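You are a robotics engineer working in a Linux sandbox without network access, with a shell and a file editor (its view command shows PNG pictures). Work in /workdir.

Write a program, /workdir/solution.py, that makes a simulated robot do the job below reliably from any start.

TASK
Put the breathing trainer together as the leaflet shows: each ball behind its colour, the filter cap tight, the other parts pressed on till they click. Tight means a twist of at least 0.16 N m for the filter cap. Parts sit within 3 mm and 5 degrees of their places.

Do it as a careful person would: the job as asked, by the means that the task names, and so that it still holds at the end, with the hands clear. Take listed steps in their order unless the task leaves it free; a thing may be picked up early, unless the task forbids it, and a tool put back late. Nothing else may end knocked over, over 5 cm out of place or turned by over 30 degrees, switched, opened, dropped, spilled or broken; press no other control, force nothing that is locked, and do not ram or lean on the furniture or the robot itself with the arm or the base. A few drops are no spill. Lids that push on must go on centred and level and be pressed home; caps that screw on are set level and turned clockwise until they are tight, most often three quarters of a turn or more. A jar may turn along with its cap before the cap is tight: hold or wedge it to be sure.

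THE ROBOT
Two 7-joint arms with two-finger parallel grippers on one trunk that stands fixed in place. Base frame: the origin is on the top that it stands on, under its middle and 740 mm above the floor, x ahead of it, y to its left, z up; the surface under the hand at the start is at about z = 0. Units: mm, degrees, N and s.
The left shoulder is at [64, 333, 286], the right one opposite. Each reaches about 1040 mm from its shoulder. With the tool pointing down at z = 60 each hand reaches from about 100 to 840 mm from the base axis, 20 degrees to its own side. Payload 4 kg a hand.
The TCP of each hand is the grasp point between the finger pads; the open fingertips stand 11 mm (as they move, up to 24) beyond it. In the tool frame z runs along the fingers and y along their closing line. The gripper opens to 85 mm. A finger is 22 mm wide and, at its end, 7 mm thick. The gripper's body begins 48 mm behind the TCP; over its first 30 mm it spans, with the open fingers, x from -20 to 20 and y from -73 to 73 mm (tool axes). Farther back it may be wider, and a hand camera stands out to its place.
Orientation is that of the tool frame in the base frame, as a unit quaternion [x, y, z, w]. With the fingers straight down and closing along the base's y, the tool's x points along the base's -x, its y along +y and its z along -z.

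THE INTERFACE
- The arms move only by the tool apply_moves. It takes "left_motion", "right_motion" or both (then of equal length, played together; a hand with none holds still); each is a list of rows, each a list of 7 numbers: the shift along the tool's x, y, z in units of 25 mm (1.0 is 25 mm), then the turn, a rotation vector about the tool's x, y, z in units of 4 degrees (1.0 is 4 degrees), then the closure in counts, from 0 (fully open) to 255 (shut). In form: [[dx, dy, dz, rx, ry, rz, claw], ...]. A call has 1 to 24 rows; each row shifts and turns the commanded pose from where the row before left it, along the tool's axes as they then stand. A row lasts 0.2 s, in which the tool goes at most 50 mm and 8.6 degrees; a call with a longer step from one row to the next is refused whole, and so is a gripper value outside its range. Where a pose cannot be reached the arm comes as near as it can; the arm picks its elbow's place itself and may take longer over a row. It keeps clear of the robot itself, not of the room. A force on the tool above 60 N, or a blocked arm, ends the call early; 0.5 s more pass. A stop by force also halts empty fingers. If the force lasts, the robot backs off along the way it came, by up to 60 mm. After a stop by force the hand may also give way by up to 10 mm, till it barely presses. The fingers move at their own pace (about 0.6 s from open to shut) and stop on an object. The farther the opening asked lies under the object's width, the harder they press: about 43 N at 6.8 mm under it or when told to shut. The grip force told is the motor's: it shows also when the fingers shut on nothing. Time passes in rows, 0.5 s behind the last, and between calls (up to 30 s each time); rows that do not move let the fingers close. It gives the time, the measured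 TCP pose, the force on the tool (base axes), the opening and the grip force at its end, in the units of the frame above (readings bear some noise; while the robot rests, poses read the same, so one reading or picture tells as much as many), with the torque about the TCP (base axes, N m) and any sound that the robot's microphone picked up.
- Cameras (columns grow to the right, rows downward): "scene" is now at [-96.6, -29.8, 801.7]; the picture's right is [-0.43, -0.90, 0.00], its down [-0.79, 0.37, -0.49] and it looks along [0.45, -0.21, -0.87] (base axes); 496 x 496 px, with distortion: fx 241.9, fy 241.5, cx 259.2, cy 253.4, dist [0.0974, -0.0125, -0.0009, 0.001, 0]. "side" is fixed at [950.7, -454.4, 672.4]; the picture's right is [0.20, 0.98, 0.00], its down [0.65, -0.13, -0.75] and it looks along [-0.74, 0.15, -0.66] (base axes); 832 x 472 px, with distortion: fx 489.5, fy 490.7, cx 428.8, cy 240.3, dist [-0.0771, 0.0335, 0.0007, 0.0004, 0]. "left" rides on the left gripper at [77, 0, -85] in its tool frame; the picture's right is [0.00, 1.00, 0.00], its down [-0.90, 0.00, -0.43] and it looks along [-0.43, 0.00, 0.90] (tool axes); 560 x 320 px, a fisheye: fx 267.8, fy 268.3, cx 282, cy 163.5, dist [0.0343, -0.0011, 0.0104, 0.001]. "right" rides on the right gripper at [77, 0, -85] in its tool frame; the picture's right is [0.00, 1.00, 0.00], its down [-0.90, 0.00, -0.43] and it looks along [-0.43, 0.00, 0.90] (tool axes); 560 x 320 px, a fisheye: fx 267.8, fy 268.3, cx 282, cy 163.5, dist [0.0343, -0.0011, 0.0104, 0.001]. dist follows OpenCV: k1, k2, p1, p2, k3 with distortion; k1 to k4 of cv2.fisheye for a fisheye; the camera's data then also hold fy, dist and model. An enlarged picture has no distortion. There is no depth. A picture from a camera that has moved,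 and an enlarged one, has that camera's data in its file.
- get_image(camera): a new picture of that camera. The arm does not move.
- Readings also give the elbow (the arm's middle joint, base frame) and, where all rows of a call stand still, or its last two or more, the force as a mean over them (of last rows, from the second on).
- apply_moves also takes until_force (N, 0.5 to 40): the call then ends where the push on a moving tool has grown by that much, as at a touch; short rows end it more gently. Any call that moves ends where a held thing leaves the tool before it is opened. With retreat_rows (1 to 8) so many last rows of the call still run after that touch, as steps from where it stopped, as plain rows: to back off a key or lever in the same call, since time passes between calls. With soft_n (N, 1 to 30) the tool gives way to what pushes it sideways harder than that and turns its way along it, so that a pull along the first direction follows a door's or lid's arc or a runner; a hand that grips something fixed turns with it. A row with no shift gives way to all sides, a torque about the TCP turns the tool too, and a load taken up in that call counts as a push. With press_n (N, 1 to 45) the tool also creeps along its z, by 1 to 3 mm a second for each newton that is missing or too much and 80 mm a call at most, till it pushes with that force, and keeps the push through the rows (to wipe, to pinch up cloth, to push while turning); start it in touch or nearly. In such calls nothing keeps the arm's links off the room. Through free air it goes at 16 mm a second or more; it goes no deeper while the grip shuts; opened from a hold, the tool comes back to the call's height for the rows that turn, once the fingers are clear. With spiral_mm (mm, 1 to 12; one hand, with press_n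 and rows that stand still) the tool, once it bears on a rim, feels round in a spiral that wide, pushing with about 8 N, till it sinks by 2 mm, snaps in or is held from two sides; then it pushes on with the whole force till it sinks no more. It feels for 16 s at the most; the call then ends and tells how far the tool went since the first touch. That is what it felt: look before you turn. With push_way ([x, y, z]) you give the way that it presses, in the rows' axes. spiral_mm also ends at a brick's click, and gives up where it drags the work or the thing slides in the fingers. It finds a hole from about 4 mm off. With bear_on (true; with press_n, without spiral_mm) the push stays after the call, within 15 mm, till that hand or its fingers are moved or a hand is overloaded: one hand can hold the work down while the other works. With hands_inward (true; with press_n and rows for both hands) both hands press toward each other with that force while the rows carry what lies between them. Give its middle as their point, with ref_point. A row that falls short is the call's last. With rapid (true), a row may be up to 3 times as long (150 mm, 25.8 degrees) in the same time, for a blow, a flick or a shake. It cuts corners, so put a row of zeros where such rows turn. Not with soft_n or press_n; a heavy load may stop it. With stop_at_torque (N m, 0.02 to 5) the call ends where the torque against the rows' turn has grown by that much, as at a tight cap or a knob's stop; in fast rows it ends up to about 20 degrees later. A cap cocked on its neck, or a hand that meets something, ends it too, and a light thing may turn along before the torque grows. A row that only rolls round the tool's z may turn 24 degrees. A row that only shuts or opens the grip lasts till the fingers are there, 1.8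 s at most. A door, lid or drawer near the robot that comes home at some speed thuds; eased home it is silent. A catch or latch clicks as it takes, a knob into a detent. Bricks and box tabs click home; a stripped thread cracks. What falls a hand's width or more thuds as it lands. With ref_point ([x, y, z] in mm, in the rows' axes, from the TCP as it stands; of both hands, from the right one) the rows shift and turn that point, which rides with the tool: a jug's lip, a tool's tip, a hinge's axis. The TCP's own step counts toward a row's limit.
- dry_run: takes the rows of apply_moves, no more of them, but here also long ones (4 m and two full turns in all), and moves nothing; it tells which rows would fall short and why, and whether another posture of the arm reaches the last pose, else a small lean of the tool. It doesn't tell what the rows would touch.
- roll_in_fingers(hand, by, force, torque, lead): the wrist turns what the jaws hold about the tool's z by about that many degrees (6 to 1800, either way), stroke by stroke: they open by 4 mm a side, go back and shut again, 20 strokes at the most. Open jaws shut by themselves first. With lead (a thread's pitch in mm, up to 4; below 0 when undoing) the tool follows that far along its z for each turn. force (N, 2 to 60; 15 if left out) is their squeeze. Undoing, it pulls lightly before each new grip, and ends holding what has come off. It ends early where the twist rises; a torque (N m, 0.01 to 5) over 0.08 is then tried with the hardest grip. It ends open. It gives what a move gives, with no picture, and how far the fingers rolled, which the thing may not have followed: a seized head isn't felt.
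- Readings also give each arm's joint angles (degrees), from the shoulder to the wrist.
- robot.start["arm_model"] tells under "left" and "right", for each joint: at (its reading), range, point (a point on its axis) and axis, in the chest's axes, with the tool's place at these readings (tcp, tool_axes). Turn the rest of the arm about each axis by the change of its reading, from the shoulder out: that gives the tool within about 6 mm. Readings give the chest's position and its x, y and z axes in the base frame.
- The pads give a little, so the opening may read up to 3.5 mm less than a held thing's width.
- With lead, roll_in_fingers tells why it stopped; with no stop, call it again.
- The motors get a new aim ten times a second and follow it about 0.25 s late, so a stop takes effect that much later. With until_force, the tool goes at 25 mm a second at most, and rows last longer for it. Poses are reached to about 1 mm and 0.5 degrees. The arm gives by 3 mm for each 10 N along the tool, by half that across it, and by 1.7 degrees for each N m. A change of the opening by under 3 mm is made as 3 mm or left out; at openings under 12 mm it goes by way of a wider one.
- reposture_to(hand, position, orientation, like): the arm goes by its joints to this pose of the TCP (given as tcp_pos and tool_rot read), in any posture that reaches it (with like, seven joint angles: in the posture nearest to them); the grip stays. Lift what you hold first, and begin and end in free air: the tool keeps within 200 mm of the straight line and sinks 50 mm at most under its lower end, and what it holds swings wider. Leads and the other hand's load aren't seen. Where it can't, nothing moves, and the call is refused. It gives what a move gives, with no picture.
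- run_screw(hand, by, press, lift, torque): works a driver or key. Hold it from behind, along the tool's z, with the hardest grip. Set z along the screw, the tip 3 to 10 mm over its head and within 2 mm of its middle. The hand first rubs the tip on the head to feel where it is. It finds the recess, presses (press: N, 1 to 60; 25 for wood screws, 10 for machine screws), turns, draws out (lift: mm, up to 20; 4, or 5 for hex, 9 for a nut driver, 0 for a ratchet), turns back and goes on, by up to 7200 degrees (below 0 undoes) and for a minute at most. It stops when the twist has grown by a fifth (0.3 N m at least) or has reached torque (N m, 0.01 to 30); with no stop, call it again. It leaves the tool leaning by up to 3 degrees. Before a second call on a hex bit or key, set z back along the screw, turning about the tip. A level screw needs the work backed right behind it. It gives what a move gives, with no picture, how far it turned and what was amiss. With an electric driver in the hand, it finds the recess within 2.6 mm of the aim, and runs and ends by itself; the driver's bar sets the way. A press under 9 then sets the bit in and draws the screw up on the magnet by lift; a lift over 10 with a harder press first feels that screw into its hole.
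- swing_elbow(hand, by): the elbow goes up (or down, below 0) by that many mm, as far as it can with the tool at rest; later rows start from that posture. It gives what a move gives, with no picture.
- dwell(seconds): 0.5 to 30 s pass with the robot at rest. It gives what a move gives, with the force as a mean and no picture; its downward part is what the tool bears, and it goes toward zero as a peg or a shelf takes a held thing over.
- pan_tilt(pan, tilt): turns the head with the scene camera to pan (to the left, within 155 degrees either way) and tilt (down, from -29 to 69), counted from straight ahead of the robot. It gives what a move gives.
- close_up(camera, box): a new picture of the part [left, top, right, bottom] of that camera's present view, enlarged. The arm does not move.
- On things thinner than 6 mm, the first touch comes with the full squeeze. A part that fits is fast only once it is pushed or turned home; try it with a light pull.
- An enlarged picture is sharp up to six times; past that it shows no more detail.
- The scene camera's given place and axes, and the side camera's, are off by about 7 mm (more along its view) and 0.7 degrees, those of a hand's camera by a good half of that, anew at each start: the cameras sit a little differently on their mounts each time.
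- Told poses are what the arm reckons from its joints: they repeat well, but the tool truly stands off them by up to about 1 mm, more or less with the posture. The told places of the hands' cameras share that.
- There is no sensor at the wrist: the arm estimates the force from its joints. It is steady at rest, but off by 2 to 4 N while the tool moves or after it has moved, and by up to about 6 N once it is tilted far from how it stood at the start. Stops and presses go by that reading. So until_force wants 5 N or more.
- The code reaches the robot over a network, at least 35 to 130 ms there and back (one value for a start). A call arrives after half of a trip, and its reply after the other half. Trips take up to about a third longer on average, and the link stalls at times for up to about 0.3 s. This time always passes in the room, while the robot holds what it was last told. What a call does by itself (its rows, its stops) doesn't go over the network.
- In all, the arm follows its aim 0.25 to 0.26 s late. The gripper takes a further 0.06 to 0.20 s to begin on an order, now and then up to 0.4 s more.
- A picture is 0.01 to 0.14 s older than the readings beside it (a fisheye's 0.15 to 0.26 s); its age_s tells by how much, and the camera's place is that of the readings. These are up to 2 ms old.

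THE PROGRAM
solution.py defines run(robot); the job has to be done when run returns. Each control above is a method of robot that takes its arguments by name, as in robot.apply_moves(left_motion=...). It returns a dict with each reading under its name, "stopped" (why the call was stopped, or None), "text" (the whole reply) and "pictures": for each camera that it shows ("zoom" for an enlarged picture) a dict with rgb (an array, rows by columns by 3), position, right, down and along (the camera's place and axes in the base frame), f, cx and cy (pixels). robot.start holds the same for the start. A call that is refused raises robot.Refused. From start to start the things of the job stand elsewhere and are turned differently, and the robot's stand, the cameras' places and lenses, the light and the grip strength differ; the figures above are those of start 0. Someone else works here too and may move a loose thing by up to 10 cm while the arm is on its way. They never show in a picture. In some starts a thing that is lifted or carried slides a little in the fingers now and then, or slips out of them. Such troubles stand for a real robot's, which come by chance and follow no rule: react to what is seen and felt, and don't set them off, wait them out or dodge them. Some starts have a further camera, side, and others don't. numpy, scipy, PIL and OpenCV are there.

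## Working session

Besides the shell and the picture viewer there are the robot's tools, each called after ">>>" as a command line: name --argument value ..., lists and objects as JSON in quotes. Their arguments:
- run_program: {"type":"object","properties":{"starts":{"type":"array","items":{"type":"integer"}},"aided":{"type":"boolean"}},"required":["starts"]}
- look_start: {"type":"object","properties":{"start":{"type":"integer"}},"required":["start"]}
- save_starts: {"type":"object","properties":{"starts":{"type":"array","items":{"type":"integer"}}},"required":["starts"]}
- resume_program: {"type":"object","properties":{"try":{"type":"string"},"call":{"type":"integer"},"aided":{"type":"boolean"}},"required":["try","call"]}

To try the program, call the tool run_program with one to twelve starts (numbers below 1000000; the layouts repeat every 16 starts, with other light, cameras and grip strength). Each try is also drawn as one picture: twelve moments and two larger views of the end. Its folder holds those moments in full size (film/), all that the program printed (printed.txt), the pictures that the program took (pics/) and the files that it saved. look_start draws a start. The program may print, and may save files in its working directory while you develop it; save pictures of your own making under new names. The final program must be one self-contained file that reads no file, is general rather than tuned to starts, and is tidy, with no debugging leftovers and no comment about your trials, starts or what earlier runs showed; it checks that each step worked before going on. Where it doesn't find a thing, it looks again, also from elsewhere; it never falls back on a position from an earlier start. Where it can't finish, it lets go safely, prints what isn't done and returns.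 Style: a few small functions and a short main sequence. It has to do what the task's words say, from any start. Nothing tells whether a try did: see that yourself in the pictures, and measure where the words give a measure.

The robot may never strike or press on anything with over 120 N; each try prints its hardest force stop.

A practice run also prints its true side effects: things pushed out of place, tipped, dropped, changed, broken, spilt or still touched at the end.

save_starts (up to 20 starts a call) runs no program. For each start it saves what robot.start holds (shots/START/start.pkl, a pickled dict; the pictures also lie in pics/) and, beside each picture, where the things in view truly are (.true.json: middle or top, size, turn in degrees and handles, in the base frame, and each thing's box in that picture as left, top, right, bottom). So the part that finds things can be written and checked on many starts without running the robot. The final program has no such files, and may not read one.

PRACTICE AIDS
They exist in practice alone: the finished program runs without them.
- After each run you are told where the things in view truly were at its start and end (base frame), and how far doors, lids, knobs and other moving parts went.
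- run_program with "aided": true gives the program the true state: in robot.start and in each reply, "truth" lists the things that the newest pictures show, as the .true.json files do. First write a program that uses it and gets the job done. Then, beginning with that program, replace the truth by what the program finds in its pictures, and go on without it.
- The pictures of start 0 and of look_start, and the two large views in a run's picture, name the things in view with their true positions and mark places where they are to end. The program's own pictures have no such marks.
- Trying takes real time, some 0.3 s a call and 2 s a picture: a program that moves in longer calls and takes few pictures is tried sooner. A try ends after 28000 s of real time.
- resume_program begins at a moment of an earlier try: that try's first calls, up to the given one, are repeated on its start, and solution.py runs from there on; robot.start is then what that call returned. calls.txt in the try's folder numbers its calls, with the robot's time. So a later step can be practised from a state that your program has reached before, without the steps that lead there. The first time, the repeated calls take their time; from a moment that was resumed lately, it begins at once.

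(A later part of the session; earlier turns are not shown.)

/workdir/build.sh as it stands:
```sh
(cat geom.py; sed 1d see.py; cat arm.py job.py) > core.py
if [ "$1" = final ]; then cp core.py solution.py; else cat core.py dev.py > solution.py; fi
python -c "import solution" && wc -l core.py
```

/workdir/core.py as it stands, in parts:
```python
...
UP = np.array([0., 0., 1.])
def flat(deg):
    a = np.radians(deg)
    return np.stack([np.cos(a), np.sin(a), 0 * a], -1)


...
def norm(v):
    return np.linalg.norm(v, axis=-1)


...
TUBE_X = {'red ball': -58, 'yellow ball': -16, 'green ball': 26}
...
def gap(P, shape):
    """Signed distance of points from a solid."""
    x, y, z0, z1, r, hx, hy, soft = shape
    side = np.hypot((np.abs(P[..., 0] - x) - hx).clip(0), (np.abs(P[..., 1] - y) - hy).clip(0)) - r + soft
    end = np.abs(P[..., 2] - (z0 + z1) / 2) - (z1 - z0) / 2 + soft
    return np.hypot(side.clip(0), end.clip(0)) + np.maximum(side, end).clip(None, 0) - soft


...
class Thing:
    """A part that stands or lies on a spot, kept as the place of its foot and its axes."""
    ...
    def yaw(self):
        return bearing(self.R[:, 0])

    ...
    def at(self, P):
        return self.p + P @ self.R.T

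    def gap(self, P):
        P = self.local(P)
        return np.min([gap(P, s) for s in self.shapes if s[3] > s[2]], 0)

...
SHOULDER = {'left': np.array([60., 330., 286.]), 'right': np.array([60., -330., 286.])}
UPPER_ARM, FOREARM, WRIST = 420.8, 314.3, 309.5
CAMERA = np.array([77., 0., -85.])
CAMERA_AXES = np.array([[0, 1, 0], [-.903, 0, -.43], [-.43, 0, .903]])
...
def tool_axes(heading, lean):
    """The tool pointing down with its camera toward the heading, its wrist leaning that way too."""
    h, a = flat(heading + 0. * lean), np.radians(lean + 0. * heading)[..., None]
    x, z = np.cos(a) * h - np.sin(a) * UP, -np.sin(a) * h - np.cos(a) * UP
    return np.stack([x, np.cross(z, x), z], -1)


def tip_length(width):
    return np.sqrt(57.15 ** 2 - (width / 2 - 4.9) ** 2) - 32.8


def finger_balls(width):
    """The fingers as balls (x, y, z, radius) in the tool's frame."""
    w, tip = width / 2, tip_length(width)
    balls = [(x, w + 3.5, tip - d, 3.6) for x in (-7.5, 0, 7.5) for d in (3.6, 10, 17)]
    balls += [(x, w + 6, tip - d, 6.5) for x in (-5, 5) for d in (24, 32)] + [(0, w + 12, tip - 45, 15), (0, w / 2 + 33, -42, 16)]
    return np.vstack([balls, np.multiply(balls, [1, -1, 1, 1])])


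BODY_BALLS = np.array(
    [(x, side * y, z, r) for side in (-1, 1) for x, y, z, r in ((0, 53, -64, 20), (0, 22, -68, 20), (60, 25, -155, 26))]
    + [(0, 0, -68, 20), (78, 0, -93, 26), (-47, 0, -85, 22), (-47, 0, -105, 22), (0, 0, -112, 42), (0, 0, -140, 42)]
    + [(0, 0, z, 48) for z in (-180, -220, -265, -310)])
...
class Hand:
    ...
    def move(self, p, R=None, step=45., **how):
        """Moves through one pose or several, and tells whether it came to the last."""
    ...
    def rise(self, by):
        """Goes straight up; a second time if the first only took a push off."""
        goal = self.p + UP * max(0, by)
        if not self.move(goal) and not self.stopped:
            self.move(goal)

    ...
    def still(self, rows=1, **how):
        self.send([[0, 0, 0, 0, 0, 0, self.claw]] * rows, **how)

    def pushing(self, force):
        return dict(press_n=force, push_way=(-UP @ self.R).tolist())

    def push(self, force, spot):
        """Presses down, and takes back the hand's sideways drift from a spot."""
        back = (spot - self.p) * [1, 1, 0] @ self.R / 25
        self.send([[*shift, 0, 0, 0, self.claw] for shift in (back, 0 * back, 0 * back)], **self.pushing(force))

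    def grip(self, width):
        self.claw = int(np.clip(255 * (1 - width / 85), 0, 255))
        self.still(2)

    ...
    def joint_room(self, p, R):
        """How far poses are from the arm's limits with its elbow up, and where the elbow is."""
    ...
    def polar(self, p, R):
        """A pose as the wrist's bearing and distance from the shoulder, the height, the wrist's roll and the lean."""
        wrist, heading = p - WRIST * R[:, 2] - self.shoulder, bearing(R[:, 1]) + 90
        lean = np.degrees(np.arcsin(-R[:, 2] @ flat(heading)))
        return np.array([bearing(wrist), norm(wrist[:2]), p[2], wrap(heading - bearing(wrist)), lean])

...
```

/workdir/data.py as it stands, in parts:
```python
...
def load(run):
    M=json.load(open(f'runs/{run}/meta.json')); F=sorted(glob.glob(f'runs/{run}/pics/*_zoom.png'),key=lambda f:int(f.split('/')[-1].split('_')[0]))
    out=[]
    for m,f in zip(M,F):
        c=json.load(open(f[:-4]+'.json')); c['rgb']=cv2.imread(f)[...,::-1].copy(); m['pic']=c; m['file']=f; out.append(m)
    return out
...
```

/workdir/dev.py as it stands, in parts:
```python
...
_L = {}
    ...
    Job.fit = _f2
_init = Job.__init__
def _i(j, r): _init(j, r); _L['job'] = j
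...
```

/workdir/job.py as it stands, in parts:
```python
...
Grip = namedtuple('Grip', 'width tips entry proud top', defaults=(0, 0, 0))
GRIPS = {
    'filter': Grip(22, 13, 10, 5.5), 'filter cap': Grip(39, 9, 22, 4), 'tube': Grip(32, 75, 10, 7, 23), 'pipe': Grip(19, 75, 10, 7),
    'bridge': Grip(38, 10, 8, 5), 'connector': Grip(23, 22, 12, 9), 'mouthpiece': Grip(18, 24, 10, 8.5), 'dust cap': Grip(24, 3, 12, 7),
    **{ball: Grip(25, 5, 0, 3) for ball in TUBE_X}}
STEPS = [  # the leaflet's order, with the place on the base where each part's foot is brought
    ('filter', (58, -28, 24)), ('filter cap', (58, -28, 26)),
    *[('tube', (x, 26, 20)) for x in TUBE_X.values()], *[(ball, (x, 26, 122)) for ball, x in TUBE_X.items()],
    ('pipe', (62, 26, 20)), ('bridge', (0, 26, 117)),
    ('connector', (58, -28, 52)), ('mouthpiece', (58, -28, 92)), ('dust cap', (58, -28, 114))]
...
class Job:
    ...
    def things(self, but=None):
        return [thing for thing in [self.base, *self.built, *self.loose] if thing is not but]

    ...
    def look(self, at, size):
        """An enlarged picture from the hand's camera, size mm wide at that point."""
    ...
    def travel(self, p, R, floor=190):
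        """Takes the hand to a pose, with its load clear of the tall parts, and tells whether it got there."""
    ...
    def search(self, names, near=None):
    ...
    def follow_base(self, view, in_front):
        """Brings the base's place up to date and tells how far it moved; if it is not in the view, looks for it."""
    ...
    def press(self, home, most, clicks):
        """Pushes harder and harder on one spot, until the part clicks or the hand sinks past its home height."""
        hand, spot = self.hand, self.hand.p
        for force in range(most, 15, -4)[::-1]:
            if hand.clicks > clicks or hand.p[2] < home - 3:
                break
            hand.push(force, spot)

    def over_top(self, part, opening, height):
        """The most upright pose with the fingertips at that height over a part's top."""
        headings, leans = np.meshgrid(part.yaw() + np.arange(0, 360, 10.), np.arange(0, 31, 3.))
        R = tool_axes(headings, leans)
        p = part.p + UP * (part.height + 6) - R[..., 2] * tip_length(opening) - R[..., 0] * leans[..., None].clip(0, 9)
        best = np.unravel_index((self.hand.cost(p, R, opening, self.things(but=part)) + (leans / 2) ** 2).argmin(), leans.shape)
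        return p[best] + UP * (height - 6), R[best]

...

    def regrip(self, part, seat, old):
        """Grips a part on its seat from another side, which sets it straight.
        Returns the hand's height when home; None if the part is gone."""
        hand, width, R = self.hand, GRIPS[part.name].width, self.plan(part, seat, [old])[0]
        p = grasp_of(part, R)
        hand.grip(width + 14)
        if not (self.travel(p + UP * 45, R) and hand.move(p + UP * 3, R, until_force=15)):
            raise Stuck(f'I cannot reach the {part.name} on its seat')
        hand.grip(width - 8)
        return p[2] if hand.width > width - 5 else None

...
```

```bash
cd /workdir && sh build.sh && python - <<'E'
import numpy as np
for r in ('032_start103',):
    c=[l.split() for l in open(f'runs/{r}/calls.txt')]
    t=np.array([0]+[float(x[1]) for x in c]); d=np.diff(t)
    print(r,' '.join((f'[{x[0]}]' if x[3]=='close_up' else 'R' if x[3][0]=='r' else f'{v:.1f}') for x,v in list(zip(c,d))[181:]))
E
```

```text
1065 core.py
032_start103 [182] 1.7 5.3 0.8 1.4 0.7 [188] 1.1 3.2 1.1 1.2 1.1 1.2 1.1 1.6 0.7 0.8 3.8 0.7 0.8 [202] 3.4 0.8 [205] 1.9 4.6 1.3 0.8 [210] 1.2 3.2 1.1 1.2 1.1 1.2 2.2 0.8 0.7 4.2 1.2 0.8 [223] 3.4 0.8 [226] 1.9 3.4 0.7 0.8 [231] 1.3 1.3 0.8 2.8 0.7 0.8 [238] 2.7 1.3 0.7 [242] 3.4 0.8 [245] 1.9 3.6 0.7 0.8 [250] 1.2 1.3 0.8 3.0 0.7 0.8 [257] 3.7 1.1 0.8 [261] 3.4 0.8 [264] 1.9 4.0 0.7 0.8 [269] 1.3 1.1 0.8 2.2 0.8 0.7 [276] 3.5 0.7 0.8 [280] 3.4 0.8 [283] 1.9 4.2 1.5 0.8 [288] 1.1 3.2 1.1 1.2 1.1 1.2 1.1 2.1 0.7 0.8 3.3 1.9 0.8 [302] 3.4 0.8 [305] 1.9 3.5 0.8 0.7 [310] 1.3 2.9 1.2 1.1 1.2 1.1 1.2 1.1 2.0 0.9 0.8 3.2 1.9 0.7 [325] 3.4 0.7 [328] 1.9 5.0 1.1 0.8 [333] 1.2 3.3 1.2 1.1 1.1 1.6 0.8 5.2 1.1 1.5 [344] 3.4 0.7 [347] 1.9 4.3 1.0 0.7 [352] 1.1 3.2 1.1 1.2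 1.1 1.2 1.1 2.4 0.8 0.7 5.1 1.3 0.8 [366] 3.4 0.7 [369] 1.9 4.9 0.9 0.8 [374] 1.2 3.4 1.1 1.2 1.1 1.2 2.0 0.9 0.8 1.1 1.5
```

```bash
cd /workdir && cat > solution.py <<'E'
def run(robot):
    print('\n'.join(l for l in robot.start['text'].splitlines() if not l.startswith(('left','chest','head'))))
E
```

```text
(no output)
```

>>> resume_program --try "032_start103" --call 174

```text
start 103: the program ran to its end; ended at 371 s after 0 calls; force stops 0; side effects: none; picture: runs/038_start103/film.png
truly, at the start (base frame, mm): trainer base middle [252.0, -298.0, 17.0], turned -23.0 degrees; red ball middle [119.0, -209.0, 22.0], turned 41.0 degrees; yellow ball middle [54.0, -133.0, 22.0], turned 41.0 degrees; green ball middle [87.0, -171.0, 22.0], turned 41.0 degrees; air filter middle [273.0, -469.0, 12.0], turned 61.0 degrees; clear tube middle [228.0, -110.0, 53.0], turned -54.0 degrees; clear tube middle [140.0, -114.0, 53.0], turned -15.0 degrees; clear tube middle [144.0, 20.0, 53.0], turned -8.0 degrees; air pipe middle [449.0, -387.0, 53.0], turned -45.0 degrees; top bridge middle [543.0, -495.0, 11.0], turned -27.0 degrees; filter cap middle [379.0, -383.0, 22.0], turned 35.0 degrees; ribbed connector middle [417.0, -440.0, 25.0], turned -68.0 degrees; mouthpiece middle [303.0, -554.0, 17.0], turned -20.0 degrees; dust cap middle [234.0, -545.0, 8.0], turned -41.0 degrees; leaflet middle [432.0, -123.0, 133.0], turned -45.0 degrees
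truly, at the end (base frame, mm): trainer base middle [247.0, -305.0, 17.0], turned -15.0 degrees; red ball middle [119.0, -209.0, 22.0], turned 41.0 degrees; yellow ball middle [54.0, -133.0, 22.0], turned 41.0 degrees; green ball middle [87.0, -171.0, 22.0], turned 41.0 degrees; clear tube middle [185.0, -119.0, 16.0], turned 126.0 degrees; clear tube middle [139.0, -113.0, 53.0], turned -15.0 degrees; clear tube middle [144.0, 20.0, 53.0], turned -8.0 degrees; air pipe middle [449.0, -387.0, 53.0], turned -45.0 degrees; top bridge middle [543.0, -495.0, 11.0], turned -27.0 degrees; filter cap middle [296.0, -346.0, 42.0], turned 81.0 degrees; ribbed connector middle [417.0, -440.0, 25.0], turned -68.0 degrees; mouthpiece middle [303.0, -554.0, 17.0], turned -20.0 degrees; dust cap middle [234.0, -545.0, 8.0], turned -41.0 degrees; ball rest middle [87.0, -171.0, 6.0], turned -49.0 degrees; leaflet middle [432.0, -123.0, 133.0], turned -45.0 degrees
t: 370.8
right_tcp_pos: [200.9, -259.5, 147.1]
right_tool_rot: [0.982, 0.186, -0.025, 0.006]
right_ft_force: [0.2, -0.3, 0.7]
right_ft_torque: [-0.05, -0.03, 0.08]
right_width: 23.2
right_grasp_force: 0.1
right_joint angles: [55.8, -3.6, 28.7, 145.8, 2.5, 40.2, -7.6]
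right_elbow: [52.1, -353.1, 706.0]
right hand out of reach, approached as far as the arm can: row 1 (row 1: joint 4 at its end (1 is at the shoulder); short by 1.0 mm and 0.0 degrees)
right joints allow a turn about the tool's z of: [0.0, 0.0]
```

```bash
cd /workdir && sh build.sh final
```

```text
1065 core.py
```

```bash
cd /workdir && grep -H "press_n" runs/0{20,30,31,35}*/log.txt | grep -i "reach" | cut -c6-200 | head; python - <<'E'
import glob,re
out=[]
for f in sorted(glob.glob('runs/03[015]*/log.txt')):
    L=open(f).read().split('\n'); tag=''; at=''
    for i,l in enumerate(L):
        if l.startswith('=='): tag=l[3:].split(' #')[0]
        if l.strip().startswith('@'): at=l
        if 'PRESS_TOP' in l:
            J=re.search(r'J\[(.*)\]',at)[1].split()
            out.append(f"{f[14:17].strip('/')}:{tag[:5]} {re.search(r'L-?[0-9]+',at)[0]} j4={J[3]} {re.search(r'press_n=([0-9]+)',L[i-1])[1] if 'press_n' in L[i-1] else '?'}{'' if 'snap' in L[i-1] else ' NOSNAP'}")
print('; '.join(out))
out=[]
for f in sorted(glob.glob('runs/03[015]*/log.txt')):
    L=open(f).read().split('\n'); tag=''; at=''
    for i,l in enumerate(L):
        if l.startswith('=='): tag=l[3:].split(' #')[0]
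        if l.strip().startswith('@'): at=l
        if l.startswith('  aim [') and 'ball' not in tag:
            from core import *
            p=np.array(re.search(r'\[(.*)\]',l)[1].split(),float)
            R=tool_axes(np.array(float(re.search(r'H(-?\d+)',at)[1])),np.array(float(re.search(r'L(-?\d+)',at)[1])))
            sh=SHOULDER['left' if p[1]>0 else 'right']
            r=norm(p-12*UP-WRIST*R[:,2]-sh)
            if r<256: out.append(f"{f[14:17].strip('/')}:{tag[:5]} {r:.0f}")
print(out)
E
```

```text
035_start71/log.txt:      #129 t305.0 [ 294.7 -348.8   51.7] w 38.8 34.4 F [-0.3  0.6  0.8] Tz 0.1 press_n=20 stop_at_torque=0.3 right hand out of reach, approached as far as the arm can: row 1 (
42:tube L0 j4=137 37; 48:tube L0 j4=142 45 NOSNAP; 48:tube L0 j4=142 17 NOSNAP; 48:tube L0 j4=142 17 NOSNAP; 48:tube L0 j4=141 21 NOSNAP; 74:dust  L0 j4=140 29; 48:tube L0 j4=141 ? NOSNAP; 48:tube L0 j4=140 37; 56:bridg L0 j4=135 37; 59:tube L0 j4=124 ? NOSNAP; 65:pipe L0 j4=127 37; 66:tube L0 j4=130 33; 66:pipe L0 j4=125 37; 69:tube L0 j4=140 25; 100:conne L15 j4=144 21; 103:tube L3 j4=143 33; 103:pipe L0 j4=131 33; 113:tube L0 j4=138 29; 114:pipe L0 j4=124 29; 115:tube L0 j4=136 33; 73:pipe L0 j4=126 33
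['42:conne 255', '54:conne 254', '55:tube 251', '68:filte 250', '68:filte 246', '68:pipe 252', '68:conne 249', '84:filte 251', '84:pipe 255', '84:conne 251', '100:filte 251', '100:conne 255', '103:tube 252', '116:filte 252', '116:pipe 256', '116:conne 246']
```

```bash
cd /workdir && grep -m1 -B16 PRESS_TOP runs/031_start48/log.txt | cut -c1-170; echo; grep -m1 -B5 PRESS_TOP runs/031_start59/log.txt | cut -c1-170; echo; grep -B5 -A2 "out of reach" runs/035_start71/log.txt | cut -c1-330
```

```text
      #176 t379.4 [ 262.4 -314.   121. ] w 32.0 38.7 F [-3.  -0.1 17. ] Tz 0.21 press_n=17
      #177 t380.6 [ 262.4 -314.   121. ] w 32.0 38.8 F [-2.8 -0.4 23.3] Tz 0.2 press_n=21
      #178 t381.9 [ 262.5 -314.   120.9] w 32.0 38.9 F [-2.8 -0.2 26.5] Tz 0.19 press_n=25
      #179 t383.1 [ 262.8 -313.9  120.8] w 32.0 38.7 F [-2.9 -0.1 29.3] Tz 0.21 press_n=29
      #180 t384.3 [ 263.8 -314.5  118.6] w 31.6 38.1 F [-2.3 -0.8 29.6] Tz 0.14 press_n=33
      #181 t385.5 [ 262.4 -313.4  114.5] w 31.6 37.6 F [-0.1 -0.7 28.1] Tz 0.11 press_n=37
      @ [ 259. -313.  190.] H-29 L0 J[ 36  -7  28 137   4  49 -40]
    #189 conf base 0.84 q0.61 [ 261.2 -342.6    0.5] -29.5 err[ 0.2 -0.6  0.5] tilt0
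      @ [ 260. -313.  159.] H-29 L0 J[ 35  -1  30 141   1  41 -36]
      #192 t398.4 [ 260.6 -312.3  150.1] w 23.6 0.1 F [ 0.4 -1.4 12.1] Tz 0.12 press_n=12
      #193 t399.6 [ 260.8 -312.8  150. ] w 23.6 0.3 F [-0.1 -1.  17.6] Tz 0.12 press_n=17
      #194 t400.8 [ 261.1 -312.4  149.9] w 23.6 1.8 F [-0.5 -1.5 20.8] Tz 0.12 press_n=21
      #195 t402.0 [ 261.7 -312.5  149.7] w 24.0 2.7 F [-0.7 -1.3 26.1] Tz 0.11 press_n=25
      #196 t404.0 [ 259.9 -313.   145.7] w 22.4 1.7 F [ 0.3 -2.8 11.3] Tz 0.05 press_n=29
      #197 t405.8 [ 260.  -311.5  133.5] w 28.4 17.6 F [ 0.  -1.7 12.5] Tz 0.02 press_n=33
      #199 t407.9 [ 260.1 -310.7  171.4] w 28.4 17.7 F [1.1 0.1 0.4] Tz 0.07 stopped in row 1 (right hand): the held thing left the tool; the commanded pose is now the me
  PRESS_TOP

      #217 t428.4 [ 369.  -362.5  150. ] w 23.7 1.7 F [-2.9 -3.4 22.2] Tz 0.03 press_n=21
      #218 t429.6 [ 369.2 -362.6  149.9] w 23.7 2.2 F [-3.5 -3.  24.9] Tz -0.04 press_n=25
      #219 t430.8 [ 370.  -362.9  149.8] w 23.9 3.1 F [-3.6 -2.7 28.9] Tz -0.1 press_n=29
      #220 t432.5 [ 368.5 -362.5  149.2] w 22.4 10.5 F [-3.1 -3.9 31. ] Tz -0.09 press_n=33 heard: snap
      #221 t433.3 [ 366.  -361.   181.8] w 22.9 0.0 F [-1.2 -1.1 -0.4] Tz -0.08 stopped in row 1 (right hand): the held thing left the tool; the commanded pose is now the
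  PRESS_TOP

      @ [ 295. -349.   94.] H156 L0 J[-26  17 -26 141  18  24 141]
    #123 conf base 0.97 q0.64 [ 252.3 -300.4    0.2] -23.0 err[0.3 0.6 0.2] tilt0
      #126 t291.7 [ 294.5 -348.7   54.2] w 38.8 34.7 F [-1.6  0.1 20. ] Tz 0.22 press_n=20
      #127 t297.3 [ 294.5 -349.1   52.8] w 38.8 34.5 F [-0.4 -0.9 20.5] Tz -0.04 press_n=20 stop_at_torque=0.3
      #128 t304.1 [ 294.9 -348.7   51.7] w 38.8 34.2 F [-0.5  0.8  0.9] Tz 0.13 press_n=20 stop_at_torque=0.3 stopped in row 16 (right hand): the torque grew by the amount asked; the commanded pose is now the measured one
      #129 t305.0 [ 294.7 -348.8   51.7] w 38.8 34.4 F [-0.3  0.6  0.8] Tz 0.1 press_n=20 stop_at_torque=0.3 right hand out of reach, approached as far as the arm can: row 1 (row 1: joint 4 at its end (1 is at the shoulder); short by 0.0 mm and 8.0 degrees)
      @ [ 294. -350.   93.] H156 L0 J[-27  18 -27 141  20  25 139]
    #135 conf base 0.97 q0.63 [ 251.5 -301.3    0.1] -22.5 err[ 0.5 -0.3  0.1] tilt0
```

```bash
cd /workdir && cp core.py solution.py && cat >> solution.py <<'E'


def run(robot):
    np.set_printoptions(precision=1, suppress=True)
    class R:
        start = robot.start
        def apply_moves(s, **a):
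            r = robot.apply_moves(**a)
            print(a.get('press_n'), r['right_tcp_pos'], r['right_width'], r['right_grasp_force'], r['right_ft_force'], [l[:90] for l in r['text'].splitlines() if l.startswith(('heard','stopped','right hand out'))])
            return r
    h = Hand(R(), 'right'); h.claw = int(255 * (1 - 24 / 85)); spot = h.p
    for f in [33] * 4 + [37] * 4 + [41] * 4 + [45] * 2:
        h.push(f, spot)
        if h.clicks or h.p[2] < 70: break
    r = robot.get_image(camera='right')
    print([(t['centre'], t['tilt']) for t in r['truth'] if 'tube' in t['name']])
    h.grip(h.width + 13); h.rise(80)
    r = robot.get_image(camera='right')
    print([(t['centre'], t['tilt']) for t in r['truth'] if 'tube' in t['name']])
E
for r in 031_start66 031_start59; do grep -m1 -B24 PRESS_TOP runs/$r/log.txt | head -16| cut -c1-130; done
```

```text
    #188 conf tube 0.67 q0.72 [ 89.7 -43.1   0. ] 0.0 err[-0.3 -0.1 -0.5] tilt0
      #189 t405.4 [ 90.5 -44.1  98.7] w 47.7 0.0 F [-0.1  0.5  1.6] Tz 0.05 until_force=15
    #191 conf tube 0.73 q0.71 [ 89.3 -42.7   0. ] 0.0 err[-0.7  0.3 -0.5] tilt0
      @ [ 335. -315.  159.] H-32 L5 J[ 33  13  40 127 -14  49 -16]
    inhand8 tube q0.47 fwd 0.0 side 0.4 z 1.7 pitch -0.1 err[0.1 0.3 1.5] tilt1
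    inhand2 tube q0.46 fwd 0.3 side 0.3 z 0.7 pitch 0.3 err[-0.4  0.8  0.5] tilt1
    #196 conf base 0.71 q0.50 [ 298.6 -321.8    0.2] -32.3 err[-0.4  0.2  0.2] tilt0
  aim [ 336.3 -314.4  118.7]
      #198 t418.6 [ 337.3 -314.4  120.1] w 31.3 29.8 F [-0.5  1.  10.1] Tz 0.19 press_n=12
      #199 t419.8 [ 337.4 -314.8  119.9] w 31.3 28.9 F [-1.2  2.  17.2] Tz 0.09 press_n=17
      #200 t421.0 [ 337.6 -314.4  119.9] w 31.3 29.2 F [-1.9  0.1 20.9] Tz 0.11 press_n=21
      #201 t422.2 [ 337.9 -314.3  119.9] w 31.3 29.6 F [-3.  -0.3 27.1] Tz 0.13 press_n=25
      #202 t423.4 [ 337.7 -314.2  119.7] w 31.3 30.0 F [-2.5 -0.7 29.2] Tz 0.07 press_n=29
      #203 t424.7 [ 337.9 -314.6  116.5] w 30.7 29.6 F [-0.9  0.4 29.4] Tz 0.0 press_n=33
      #204 t425.9 [ 337.  -314.6  108.9] w 30.7 29.5 F [-0.3  0.7 22.3] Tz 0.04 press_n=37
      @ [ 335. -314.  189.] H-32 L0 J[ 39   5  39 127  -4  49 -30]
    #189 conf tube 0.93 q0.77 [169.8 -24.9   0. ] 0.0 err[-0.2  0.1 -0.5] tilt0
      #190 t395.1 [169.1 -24.6  98. ] w 48.4 0.0 F [-1.3 -1.4  1.9] Tz 0.11 until_force=15
    #192 conf tube 0.98 q0.82 [170.1 -24.8   0. ] 0.0 err[ 0.1  0.2 -0.5] tilt0
      @ [ 368. -362.  158.] H-45 L0 J[ 14  13  24 124  -8  44 -30]
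    inhand8 tube q0.51 fwd -1.1 side -0.6 z 0.9 pitch -0.1 err[ 0.6 -0.1  1.1] tilt0
    inhand2 tube q0.53 fwd -0.6 side -0.5 z 0.0 pitch -0.1 err[0.2 0.2 0.2] tilt0
    #197 conf base 0.69 q0.51 [ 331.  -362.3    0.1] -45.2 err[ 1.  -0.3  0.1] tilt0
  aim [ 366.6 -362.   118.5]
      #199 t408.4 [ 367.3 -362.3  119.6] w 31.2 25.7 F [-3.   0.7 11.2] Tz 0.03 press_n=12
      #200 t409.6 [ 367.5 -362.3  119.5] w 31.2 25.5 F [-3.6  0.3 18.5] Tz 0.03 press_n=17
      #201 t410.8 [ 367.7 -362.3  119.4] w 31.2 26.1 F [-3.8  0.2 20.9] Tz 0.04 press_n=21
      #202 t412.0 [ 368.2 -362.6  119.1] w 31.2 26.1 F [-3.8  0.3 25.6] Tz 0.02 press_n=25
      #203 t413.1 [ 368.6 -362.8  118.7] w 31.2 26.0 F [-2.2 -0.6 28. ] Tz 0.01 press_n=29
      #204 t414.3 [ 366.4 -361.6  111.5] w 30.7 26.0 F [-1.8  0.9 23.9] Tz 0.07 press_n=33
      @ [ 368. -362.  188.] H-45 L0 J[ 15  10  24 121  -5  50 -33]
    #212 conf base 0.77 q0.54 [ 330.7 -362.2   -0. ] -45.1 err[ 0.7 -0.2 -0. ] tilt0
```

>>> resume_program --try "031_start59" --call 203 --aided true

```text
start 59: the program ran to its end; ended at 418 s after 6 calls; force stops 0; side effects: none; picture: runs/039_start59/film.png
truly, at the start (base frame, mm): trainer base middle [334.0, -359.0, 17.0], turned -47.0 degrees; red ball middle [93.0, -186.0, 22.0], turned 34.0 degrees; yellow ball middle [37.0, -103.0, 22.0], turned 34.0 degrees; green ball middle [65.0, -144.0, 22.0], turned 34.0 degrees; air filter middle [264.0, -431.0, 12.0], turned 25.0 degrees; clear tube middle [159.0, -280.0, 53.0], turned -60.0 degrees; clear tube middle [265.0, -169.0, 53.0], turned -72.0 degrees; clear tube middle [170.0, -25.0, 53.0], turned -29.0 degrees; air pipe middle [398.0, -304.0, 53.0], turned -61.0 degrees; top bridge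 middle [585.0, -513.0, 11.0], turned -15.0 degrees; filter cap middle [449.0, -438.0, 22.0], turned 7.0 degrees; ribbed connector middle [317.0, -592.0, 25.0], turned -55.0 degrees; mouthpiece middle [252.0, -521.0, 17.0], turned -64.0 degrees; dust cap middle [440.0, -517.0, 8.0], turned -26.0 degrees; leaflet middle [535.0, -121.0, 133.0], turned -36.0 degrees
truly, at the end (base frame, mm): trainer base middle [330.0, -362.0, 17.0], turned -45.0 degrees; red ball middle [93.0, -186.0, 22.0], turned 34.0 degrees; yellow ball middle [37.0, -103.0, 22.0], turned 34.0 degrees; green ball middle [65.0, -144.0, 22.0], turned 34.0 degrees; air filter middle [352.0, -423.0, 35.0], turned 40.0 degrees; clear tube middle [307.0, -303.0, 73.0], turned -107.0 degrees; clear tube middle [337.0, -332.0, 73.0], turned 173.0 degrees; clear tube middle [367.0, -362.0, 73.0], turned -31.0 degrees; air pipe middle [398.0, -304.0, 53.0], turned -61.0 degrees; top bridge middle [585.0, -513.0, 11.0], turned -15.0 degrees; filter cap middle [352.0, -422.0, 42.0], turned 82.0 degrees; ribbed connector middle [317.0, -592.0, 25.0], turned -55.0 degrees; mouthpiece middle [252.0, -521.0, 17.0], turned -64.0 degrees; dust cap middle [440.0, -517.0, 8.0], turned -26.0 degrees; leaflet middle [535.0, -121.0, 133.0], turned -36.0 degrees; ball rest middle [65.0, -144.0, 6.0], turned -56.0 degrees
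33 [367.0, -362.1, 113.7] 30.7 26.1 [-4.7, 0.5, 30.1] ['heard: snap']
[([307.0, -303.0, 73.0], 0), ([337.0, -333.0, 73.0], 0), ([367.0, -362.0, 73.0], 0)]
None [366.9, -362.0, 113.6] 43.9 0.2 [-0.4, 0.4, 0.7] []
None [365.5, -361.9, 183.4] 43.9 0.1 [-2.0, -0.9, 1.1] []
None [367.2, -362.0, 193.3] 43.9 0.0 [-2.2, -0.8, -1.6] []
[([307.0, -303.0, 73.0], 0), ([337.0, -332.0, 73.0], 0), ([367.0, -362.0, 73.0], 0)]
```

```bash
cd /workdir && sed -i 's/        if h.clicks or h.p\[2\] < 70: break/        if h.p[2] < 70: break/' solution.py
```

```text
(no output)
```

>>> resume_program --try "031_start48" --call 180 --aided true

```text
start 48: the program ran to its end; ended at 405 s after 19 calls; force stops 0; side effects: none; picture: runs/040_start48/film.png
truly, at the start (base frame, mm): trainer base middle [254.0, -342.0, 17.0], turned -25.0 degrees; red ball middle [111.0, -237.0, 22.0], turned 55.0 degrees; yellow ball middle [30.0, -180.0, 22.0], turned 55.0 degrees; green ball middle [71.0, -208.0, 22.0], turned 55.0 degrees; air filter middle [329.0, -470.0, 12.0], turned 31.0 degrees; clear tube middle [317.0, -157.0, 53.0], turned -48.0 degrees; clear tube middle [126.0, -142.0, 53.0], turned -16.0 degrees; clear tube middle [13.0, -101.0, 53.0], turned -80.0 degrees; air pipe middle [472.0, -464.0, 53.0], turned -66.0 degrees; top bridge middle [555.0, -392.0, 11.0], turned -32.0 degrees; filter cap middle [413.0, -536.0, 22.0], turned 61.0 degrees; ribbed connector middle [580.0, -536.0, 25.0], turned -67.0 degrees; mouthpiece middle [381.0, -412.0, 17.0], turned -43.0 degrees; dust cap middle [419.0, -652.0, 8.0], turned -79.0 degrees; leaflet middle [561.0, -161.0, 133.0], turned -47.0 degrees
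truly, at the end (base frame, mm): trainer base middle [261.0, -343.0, 17.0], turned -29.0 degrees; red ball middle [111.0, -237.0, 22.0], turned 55.0 degrees; yellow ball middle [30.0, -180.0, 22.0], turned 55.0 degrees; green ball middle [71.0, -208.0, 22.0], turned 55.0 degrees; air filter middle [299.0, -395.0, 35.0], turned 41.0 degrees; clear tube middle [223.0, -292.0, 73.0], turned -64.0 degrees; clear tube middle [260.0, -312.0, 73.0], turned -104.0 degrees; clear tube middle [13.0, -101.0, 53.0], turned -80.0 degrees; air pipe middle [472.0, -464.0, 53.0], turned -66.0 degrees; top bridge middle [555.0, -392.0, 11.0], turned -32.0 degrees; filter cap middle [299.0, -395.0, 42.0], turned 112.0 degrees; ribbed connector middle [580.0, -536.0, 25.0], turned -67.0 degrees; mouthpiece middle [381.0, -412.0, 17.0], turned -43.0 degrees; dust cap middle [419.0, -652.0, 8.0], turned -79.0 degrees; ball rest middle [71.0, -208.0, 6.0], turned -35.0 degrees; leaflet middle [561.0, -161.0, 133.0], turned -47.0 degrees
33 [263.4, -313.9, 116.8] 31.6 37.9 [-1.9, -0.6, 29.2] []
33 [264.1, -314.4, 114.5] 31.6 37.4 [-2.3, -1.0, 29.0] []
33 [264.3, -315.1, 112.8] 31.6 36.8 [-1.7, -0.5, 29.6] []
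33 [264.3, -314.5, 112.6] 31.6 37.0 [-1.9, -2.5, 31.4] []
37 [262.8, -313.5, 111.5] 31.2 36.4 [-3.1, -2.0, 33.4] ['heard: snap']
37 [263.1, -313.8, 110.5] 31.2 36.5 [-4.6, -1.3, 34.3] []
37 [263.2, -314.0, 110.3] 31.2 36.2 [-5.2, 2.6, 37.4] []
37 [263.4, -314.1, 110.2] 31.2 35.8 [-6.4, 3.8, 37.5] []
41 [264.3, -314.7, 105.2] 31.2 36.1 [-4.4, 0.2, 30.2] []
41 [264.4, -314.7, 105.1] 31.2 35.4 [-4.7, 0.1, 42.2] []
41 [264.5, -314.7, 105.1] 31.2 35.7 [-3.3, -0.8, 41.7] []
41 [264.5, -314.7, 105.1] 31.2 34.9 [-2.0, -1.7, 41.5] []
45 [264.5, -314.7, 101.1] 30.8 35.2 [-1.5, -2.2, 35.1] []
45 [264.7, -314.7, 94.1] 30.8 36.4 [0.4, -1.6, 33.7] []
[([223.0, -292.0, 73.0], 0), ([260.0, -312.0, 73.0], 0), ([13.0, -101.0, 53.0], 0)]
None [264.7, -314.7, 94.1] 44.4 0.0 [0.4, -1.2, 1.2] []
None [262.3, -314.5, 164.6] 44.4 0.0 [0.6, -0.6, -0.2] []
None [264.8, -313.8, 174.4] 44.4 0.0 [0.2, 0.0, -0.7] []
[([223.0, -292.0, 73.0], 0), ([260.0, -312.0, 73.0], 0), ([13.0, -101.0, 53.0], 0)]
```

```bash
cd /workdir && python - <<'E'
s=open('solution.py').read()
s=s.replace("    for f in [33] * 4 + [37] * 4 + [41] * 4 + [45] * 2:","""    h.grip(37); h.move(h.p - UP * 20); h.still(14, **h.pushing(10)); robot.close_up(camera='right', box=[150,60,410,320]); h.grip(24)
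    for f in [21, 29, 37, 45, 45, 45, 45]:""")
open('solution.py','w').write(s)
E
```

```text
(no output)
```

>>> resume_program --try "031_start48" --call 180 --aided true

```text
start 48: the program ran to its end; ended at 405 s after 17 calls; force stops 0; side effects: none; picture: runs/041_start48/film.png
truly, at the start (base frame, mm): trainer base middle [254.0, -342.0, 17.0], turned -25.0 degrees; red ball middle [111.0, -237.0, 22.0], turned 55.0 degrees; yellow ball middle [30.0, -180.0, 22.0], turned 55.0 degrees; green ball middle [71.0, -208.0, 22.0], turned 55.0 degrees; air filter middle [329.0, -470.0, 12.0], turned 31.0 degrees; clear tube middle [317.0, -157.0, 53.0], turned -48.0 degrees; clear tube middle [126.0, -142.0, 53.0], turned -16.0 degrees; clear tube middle [13.0, -101.0, 53.0], turned -80.0 degrees; air pipe middle [472.0, -464.0, 53.0], turned -66.0 degrees; top bridge middle [555.0, -392.0, 11.0], turned -32.0 degrees; filter cap middle [413.0, -536.0, 22.0], turned 61.0 degrees; ribbed connector middle [580.0, -536.0, 25.0], turned -67.0 degrees; mouthpiece middle [381.0, -412.0, 17.0], turned -43.0 degrees; dust cap middle [419.0, -652.0, 8.0], turned -79.0 degrees; leaflet middle [561.0, -161.0, 133.0], turned -47.0 degrees
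truly, at the end (base frame, mm): trainer base middle [262.0, -343.0, 17.0], turned -30.0 degrees; red ball middle [111.0, -237.0, 22.0], turned 55.0 degrees; yellow ball middle [30.0, -180.0, 22.0], turned 55.0 degrees; green ball middle [71.0, -208.0, 22.0], turned 55.0 degrees; air filter middle [300.0, -396.0, 35.0], turned 41.0 degrees; clear tube middle [225.0, -292.0, 73.0], turned -64.0 degrees; clear tube middle [261.0, -313.0, 73.0], turned -112.0 degrees; clear tube middle [13.0, -101.0, 53.0], turned -80.0 degrees; air pipe middle [472.0, -464.0, 53.0], turned -66.0 degrees; top bridge middle [555.0, -392.0, 11.0], turned -32.0 degrees; filter cap middle [299.0, -395.0, 42.0], turned 111.0 degrees; ribbed connector middle [580.0, -536.0, 25.0], turned -67.0 degrees; mouthpiece middle [381.0, -412.0, 17.0], turned -43.0 degrees; dust cap middle [419.0, -652.0, 8.0], turned -79.0 degrees; ball rest middle [71.0, -208.0, 6.0], turned -35.0 degrees; leaflet middle [561.0, -161.0, 133.0], turned -47.0 degrees
None [264.0, -314.5, 118.9] 36.8 0.1 [-0.9, -1.0, 0.5] []
None [261.4, -313.8, 89.3] 36.8 0.0 [-0.2, -1.5, 3.0] []
10 [261.6, -313.6, 84.8] 38.0 4.3 [-0.5, -1.4, 11.1] []
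None [261.8, -313.7, 84.7] 38.0 46.2 [-0.8, -1.6, 11.9] []
21 [262.7, -313.8, 84.4] 38.0 46.7 [-4.2, 0.1, 22.2] []
29 [263.0, -313.9, 84.3] 38.0 46.2 [-5.5, 0.4, 28.8] []
37 [262.3, -313.1, 83.5] 38.0 46.2 [-5.7, 3.4, 30.5] ['heard: snap']
45 [262.5, -313.4, 83.5] 38.0 46.1 [-9.8, 8.0, 48.1] []
45 [262.8, -313.6, 83.5] 38.0 45.9 [-14.3, 12.1, 45.4] []
45 [263.1, -313.9, 83.2] 38.0 45.8 [-13.9, 10.8, 40.9] []
45 [263.5, -314.2, 83.2] 38.4 46.4 [-14.7, 12.4, 44.2] []
[([224.0, -292.0, 73.0], 0), ([261.0, -313.0, 73.0], 0), ([13.0, -101.0, 53.0], 0)]
None [263.6, -314.2, 83.2] 51.6 0.1 [0.8, 0.1, 1.4] []
None [271.6, -319.5, 151.4] 51.6 0.0 [0.5, -0.7, 0.8] []
None [262.7, -313.5, 162.2] 51.6 0.0 [1.4, -1.0, 0.7] []
[([225.0, -292.0, 73.0], 0), ([261.0, -313.0, 73.0], 0), ([13.0, -101.0, 53.0], 0)]
```

```bash
cd /workdir && mkdir -p bak35 && cp geom.py see.py arm.py job.py dev.py bak35/ && python - <<'E'
j=open('job.py').read()
old=j[j.index("    def over_top(self"):j.index("    def regrip(self")]
new='''    def over_top(self, part, opening):
        """The most upright pose that bears on a part's top: with the palm of the open hand, or with the shut fingertips."""
        headings, leans = np.meshgrid(part.yaw() + np.arange(0, 360, 10.), np.arange(0, 31, 3.))
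        hand, R = self.hand, tool_axes(headings, leans)
        contact = R[..., 2] * PALM if opening else R[..., 2] * tip_length(0) + R[..., 0] * leans[..., None].clip(0, 9)
        p = part.p + UP * part.height - contact
        cost = hand.cost(p + UP * 4, R, opening, self.things(but=part)) + hand.cost(p - UP * 8, R, opening, []) + (leans / 2) ** 2
        best = np.unravel_index(cost.argmin(), cost.shape)
        return p[best], R[best]

    def press_top(self, part, clicks):
        """Looks where a part has got to, and presses it home from above."""
        hand, opening = self.hand, GRIPS[part.name].top
        clear = 75 if opening else 10
        p, R = self.over_top(part, opening)
        if not self.travel(p + UP * (clear + 30), R):
            return
        hand.grip(opening)
        self.follow_base(self.look(part.p / 2 + self.base.p / 2 + UP * 10, 320), [hand])
        p, R = self.over_top(part, opening)
        if self.travel(p + UP * clear, R) and hand.move(p + UP * 8, R, until_force=15):
            hand.still(8, **hand.pushing(12))
            self.press(p[2] - 8, 45, clicks)
            if hand.clicks <= clicks:
                hand.move(hand.p - UP * 3, step=1)
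        hand.grip(opening * 1.25)
        hand.rise(clear + 35)

'''
j=j.replace(old,new).replace("'tube': Grip(32, 75, 10, 7, 23)","'tube': Grip(32, 75, 10, 7, 44)")
open('job.py','w').write(j)
a=open('arm.py').read()
a=a.replace("UPPER_ARM, FOREARM, WRIST = 420.8, 314.3, 309.5\n","UPPER_ARM, FOREARM, WRIST, PALM = 420.8, 314.3, 309.5, -44\n")
open('arm.py','w').write(a)
d=open('dev.py').read()
d=d.replace("_init = Job.__init__","""_FORCE_TOP = ('tube',)
_press = Job.press
def _pr(j, home, most, clicks):
    if not (j.hand.load and _L['tag'] in _FORCE_TOP): _press(j, home, most, clicks)
Job.press = _pr
_init = Job.__init__""")
open('dev.py','w').write(d)
E
sh build.sh; python - <<'E'
from core import *
import json,glob
seen=set()
for f in sorted(glob.glob('runs/03[015]*/meta.json')):
    s=int(f.split('start')[1].split('/')[0])%16
    if s in seen: continue
    seen.add(s)
    T=json.load(open(f))[0]['truth']; b=[t for t in T if t['name']=='trainer base'][0]; l=[t for t in T if t['name']=='leaflet'][0]
    j=Job(None); h=j.hand=Hand.__new__(Hand); h.load=None; h.shoulder=SHOULDER['left' if b['centre'][1]>0 else 'right']
    j.base=Thing('base',np.r_[b['centre'][:2],0],b['yaw'])
    j.loose=[Thing('leaflet',np.r_[l['centre'][:2],0]-67*flat(l['yaw']+90),l['yaw'])]
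    out=[]
    for n,seat in STEPS:
        part=Thing(n,j.base.at(np.array(seat,float)),b['yaw'])
        if n in TUBE_X: continue
        if n=='filter cap': part.p=part.p-6*UP
        j.built.append(part)
        if 'filter' in n: continue
        o=GRIPS[n].top; p,R=j.over_top(part,o)
        B=np.vstack([finger_balls(o*1.25),BODY_BALLS]); g=min((t.gap(p+B[:,:3]@R.T)-B[:,3]).min() for t in j.things(but=part))
        out.append(f"{n[:2]} L{h.polar(p,R)[4]:.0f} r{h.joint_room(p-10*UP,R)[0]:.0f}"+(f" g{g:.0f}" if o else ''))
    print(s,'|'.join(out))
E
```

```text
1070 core.py
10 tu L3 r12 g33|tu L6 r9 g10|tu L3 r5 g14|pi L0 r40|br L0 r38|co L6 r7|mo L3 r11|du L3 r12
0 tu L15 r-5 g38|tu L9 r2 g15|tu L3 r14 g16|pi L0 r62|br L0 r25|co L0 r34|mo L0 r47|du L0 r48
2 tu L3 r13 g33|tu L0 r24 g15|tu L0 r33 g15|pi L0 r69|br L0 r71|co L0 r54|mo L0 r66|du L0 r67
3 tu L3 r13 g37|tu L0 r29 g15|tu L0 r37 g15|pi L0 r72|br L0 r72|co L0 r59|mo L0 r70|du L0 r71
5 tu L12 r3 g37|tu L6 r7 g17|tu L0 r17 g15|pi L0 r65|br L0 r39|co L0 r44|mo L0 r57|du L0 r58
6 tu L0 r24 g37|tu L0 r11 g15|tu L3 r10 g13|pi L0 r38|br L0 r49|co L6 r3|mo L3 r7|du L3 r9
7 tu L15 r6 g38|tu L9 r5 g15|tu L3 r15 g16|pi L0 r62|br L0 r28|co L0 r27|mo L0 r41|du L0 r42
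13 tu L9 r8 g33|tu L12 r1 g6|tu L6 r-1 g11|pi L0 r30|br L0 r21|co L6 r0|mo L3 r5|du L3 r6
15 tu L3 r4 g36|tu L0 r23 g15|tu L0 r34 g15|pi L0 r70|br L0 r71|co L0 r56|mo L0 r68|du L0 r69
4 tu L3 r20 g36|tu L9 r11 g11|tu L15 r4 g7|pi L9 r-0|br L0 r11|co L18 r-7|mo L15 r-4|du L15 r-3
8 tu L12 r5 g37|tu L3 r5 g16|tu L0 r29 g15|pi L0 r67|br L0 r48|co L0 r55|mo L0 r66|du L0 r67
9 tu L9 r8 g37|tu L3 r13 g16|tu L0 r30 g15|pi L0 r67|br L0 r53|co L0 r54|mo L0 r65|du L0 r66
11 tu L0 r26 g37|tu L0 r33 g15|tu L0 r39 g15|pi L0 r72|br L0 r73|co L0 r58|mo L0 r69|du L0 r70
12 tu L9 r-3 g36|tu L6 r9 g17|tu L0 r18 g15|pi L0 r65|br L0 r41|co L0 r41|mo L0 r54|du L0 r55
14 tu L0 r16 g37|tu L0 r28 g15|tu L0 r32 g15|pi L0 r67|br L0 r71|co L0 r41|mo L0 r54|du L0 r55
1 tu L6 r3 g35|tu L3 r14 g16|tu L0 r29 g15|pi L0 r66|br L0 r54|co L0 r51|mo L0 r63|du L0 r64
```

```bash
cd /workdir && sed -i 's/hand.cost(p - UP \* 8, R, opening, \[\])/hand.cost(p - UP * 10, R, opening, [])/' job.py && sh build.sh
```

```text
1070 core.py
```

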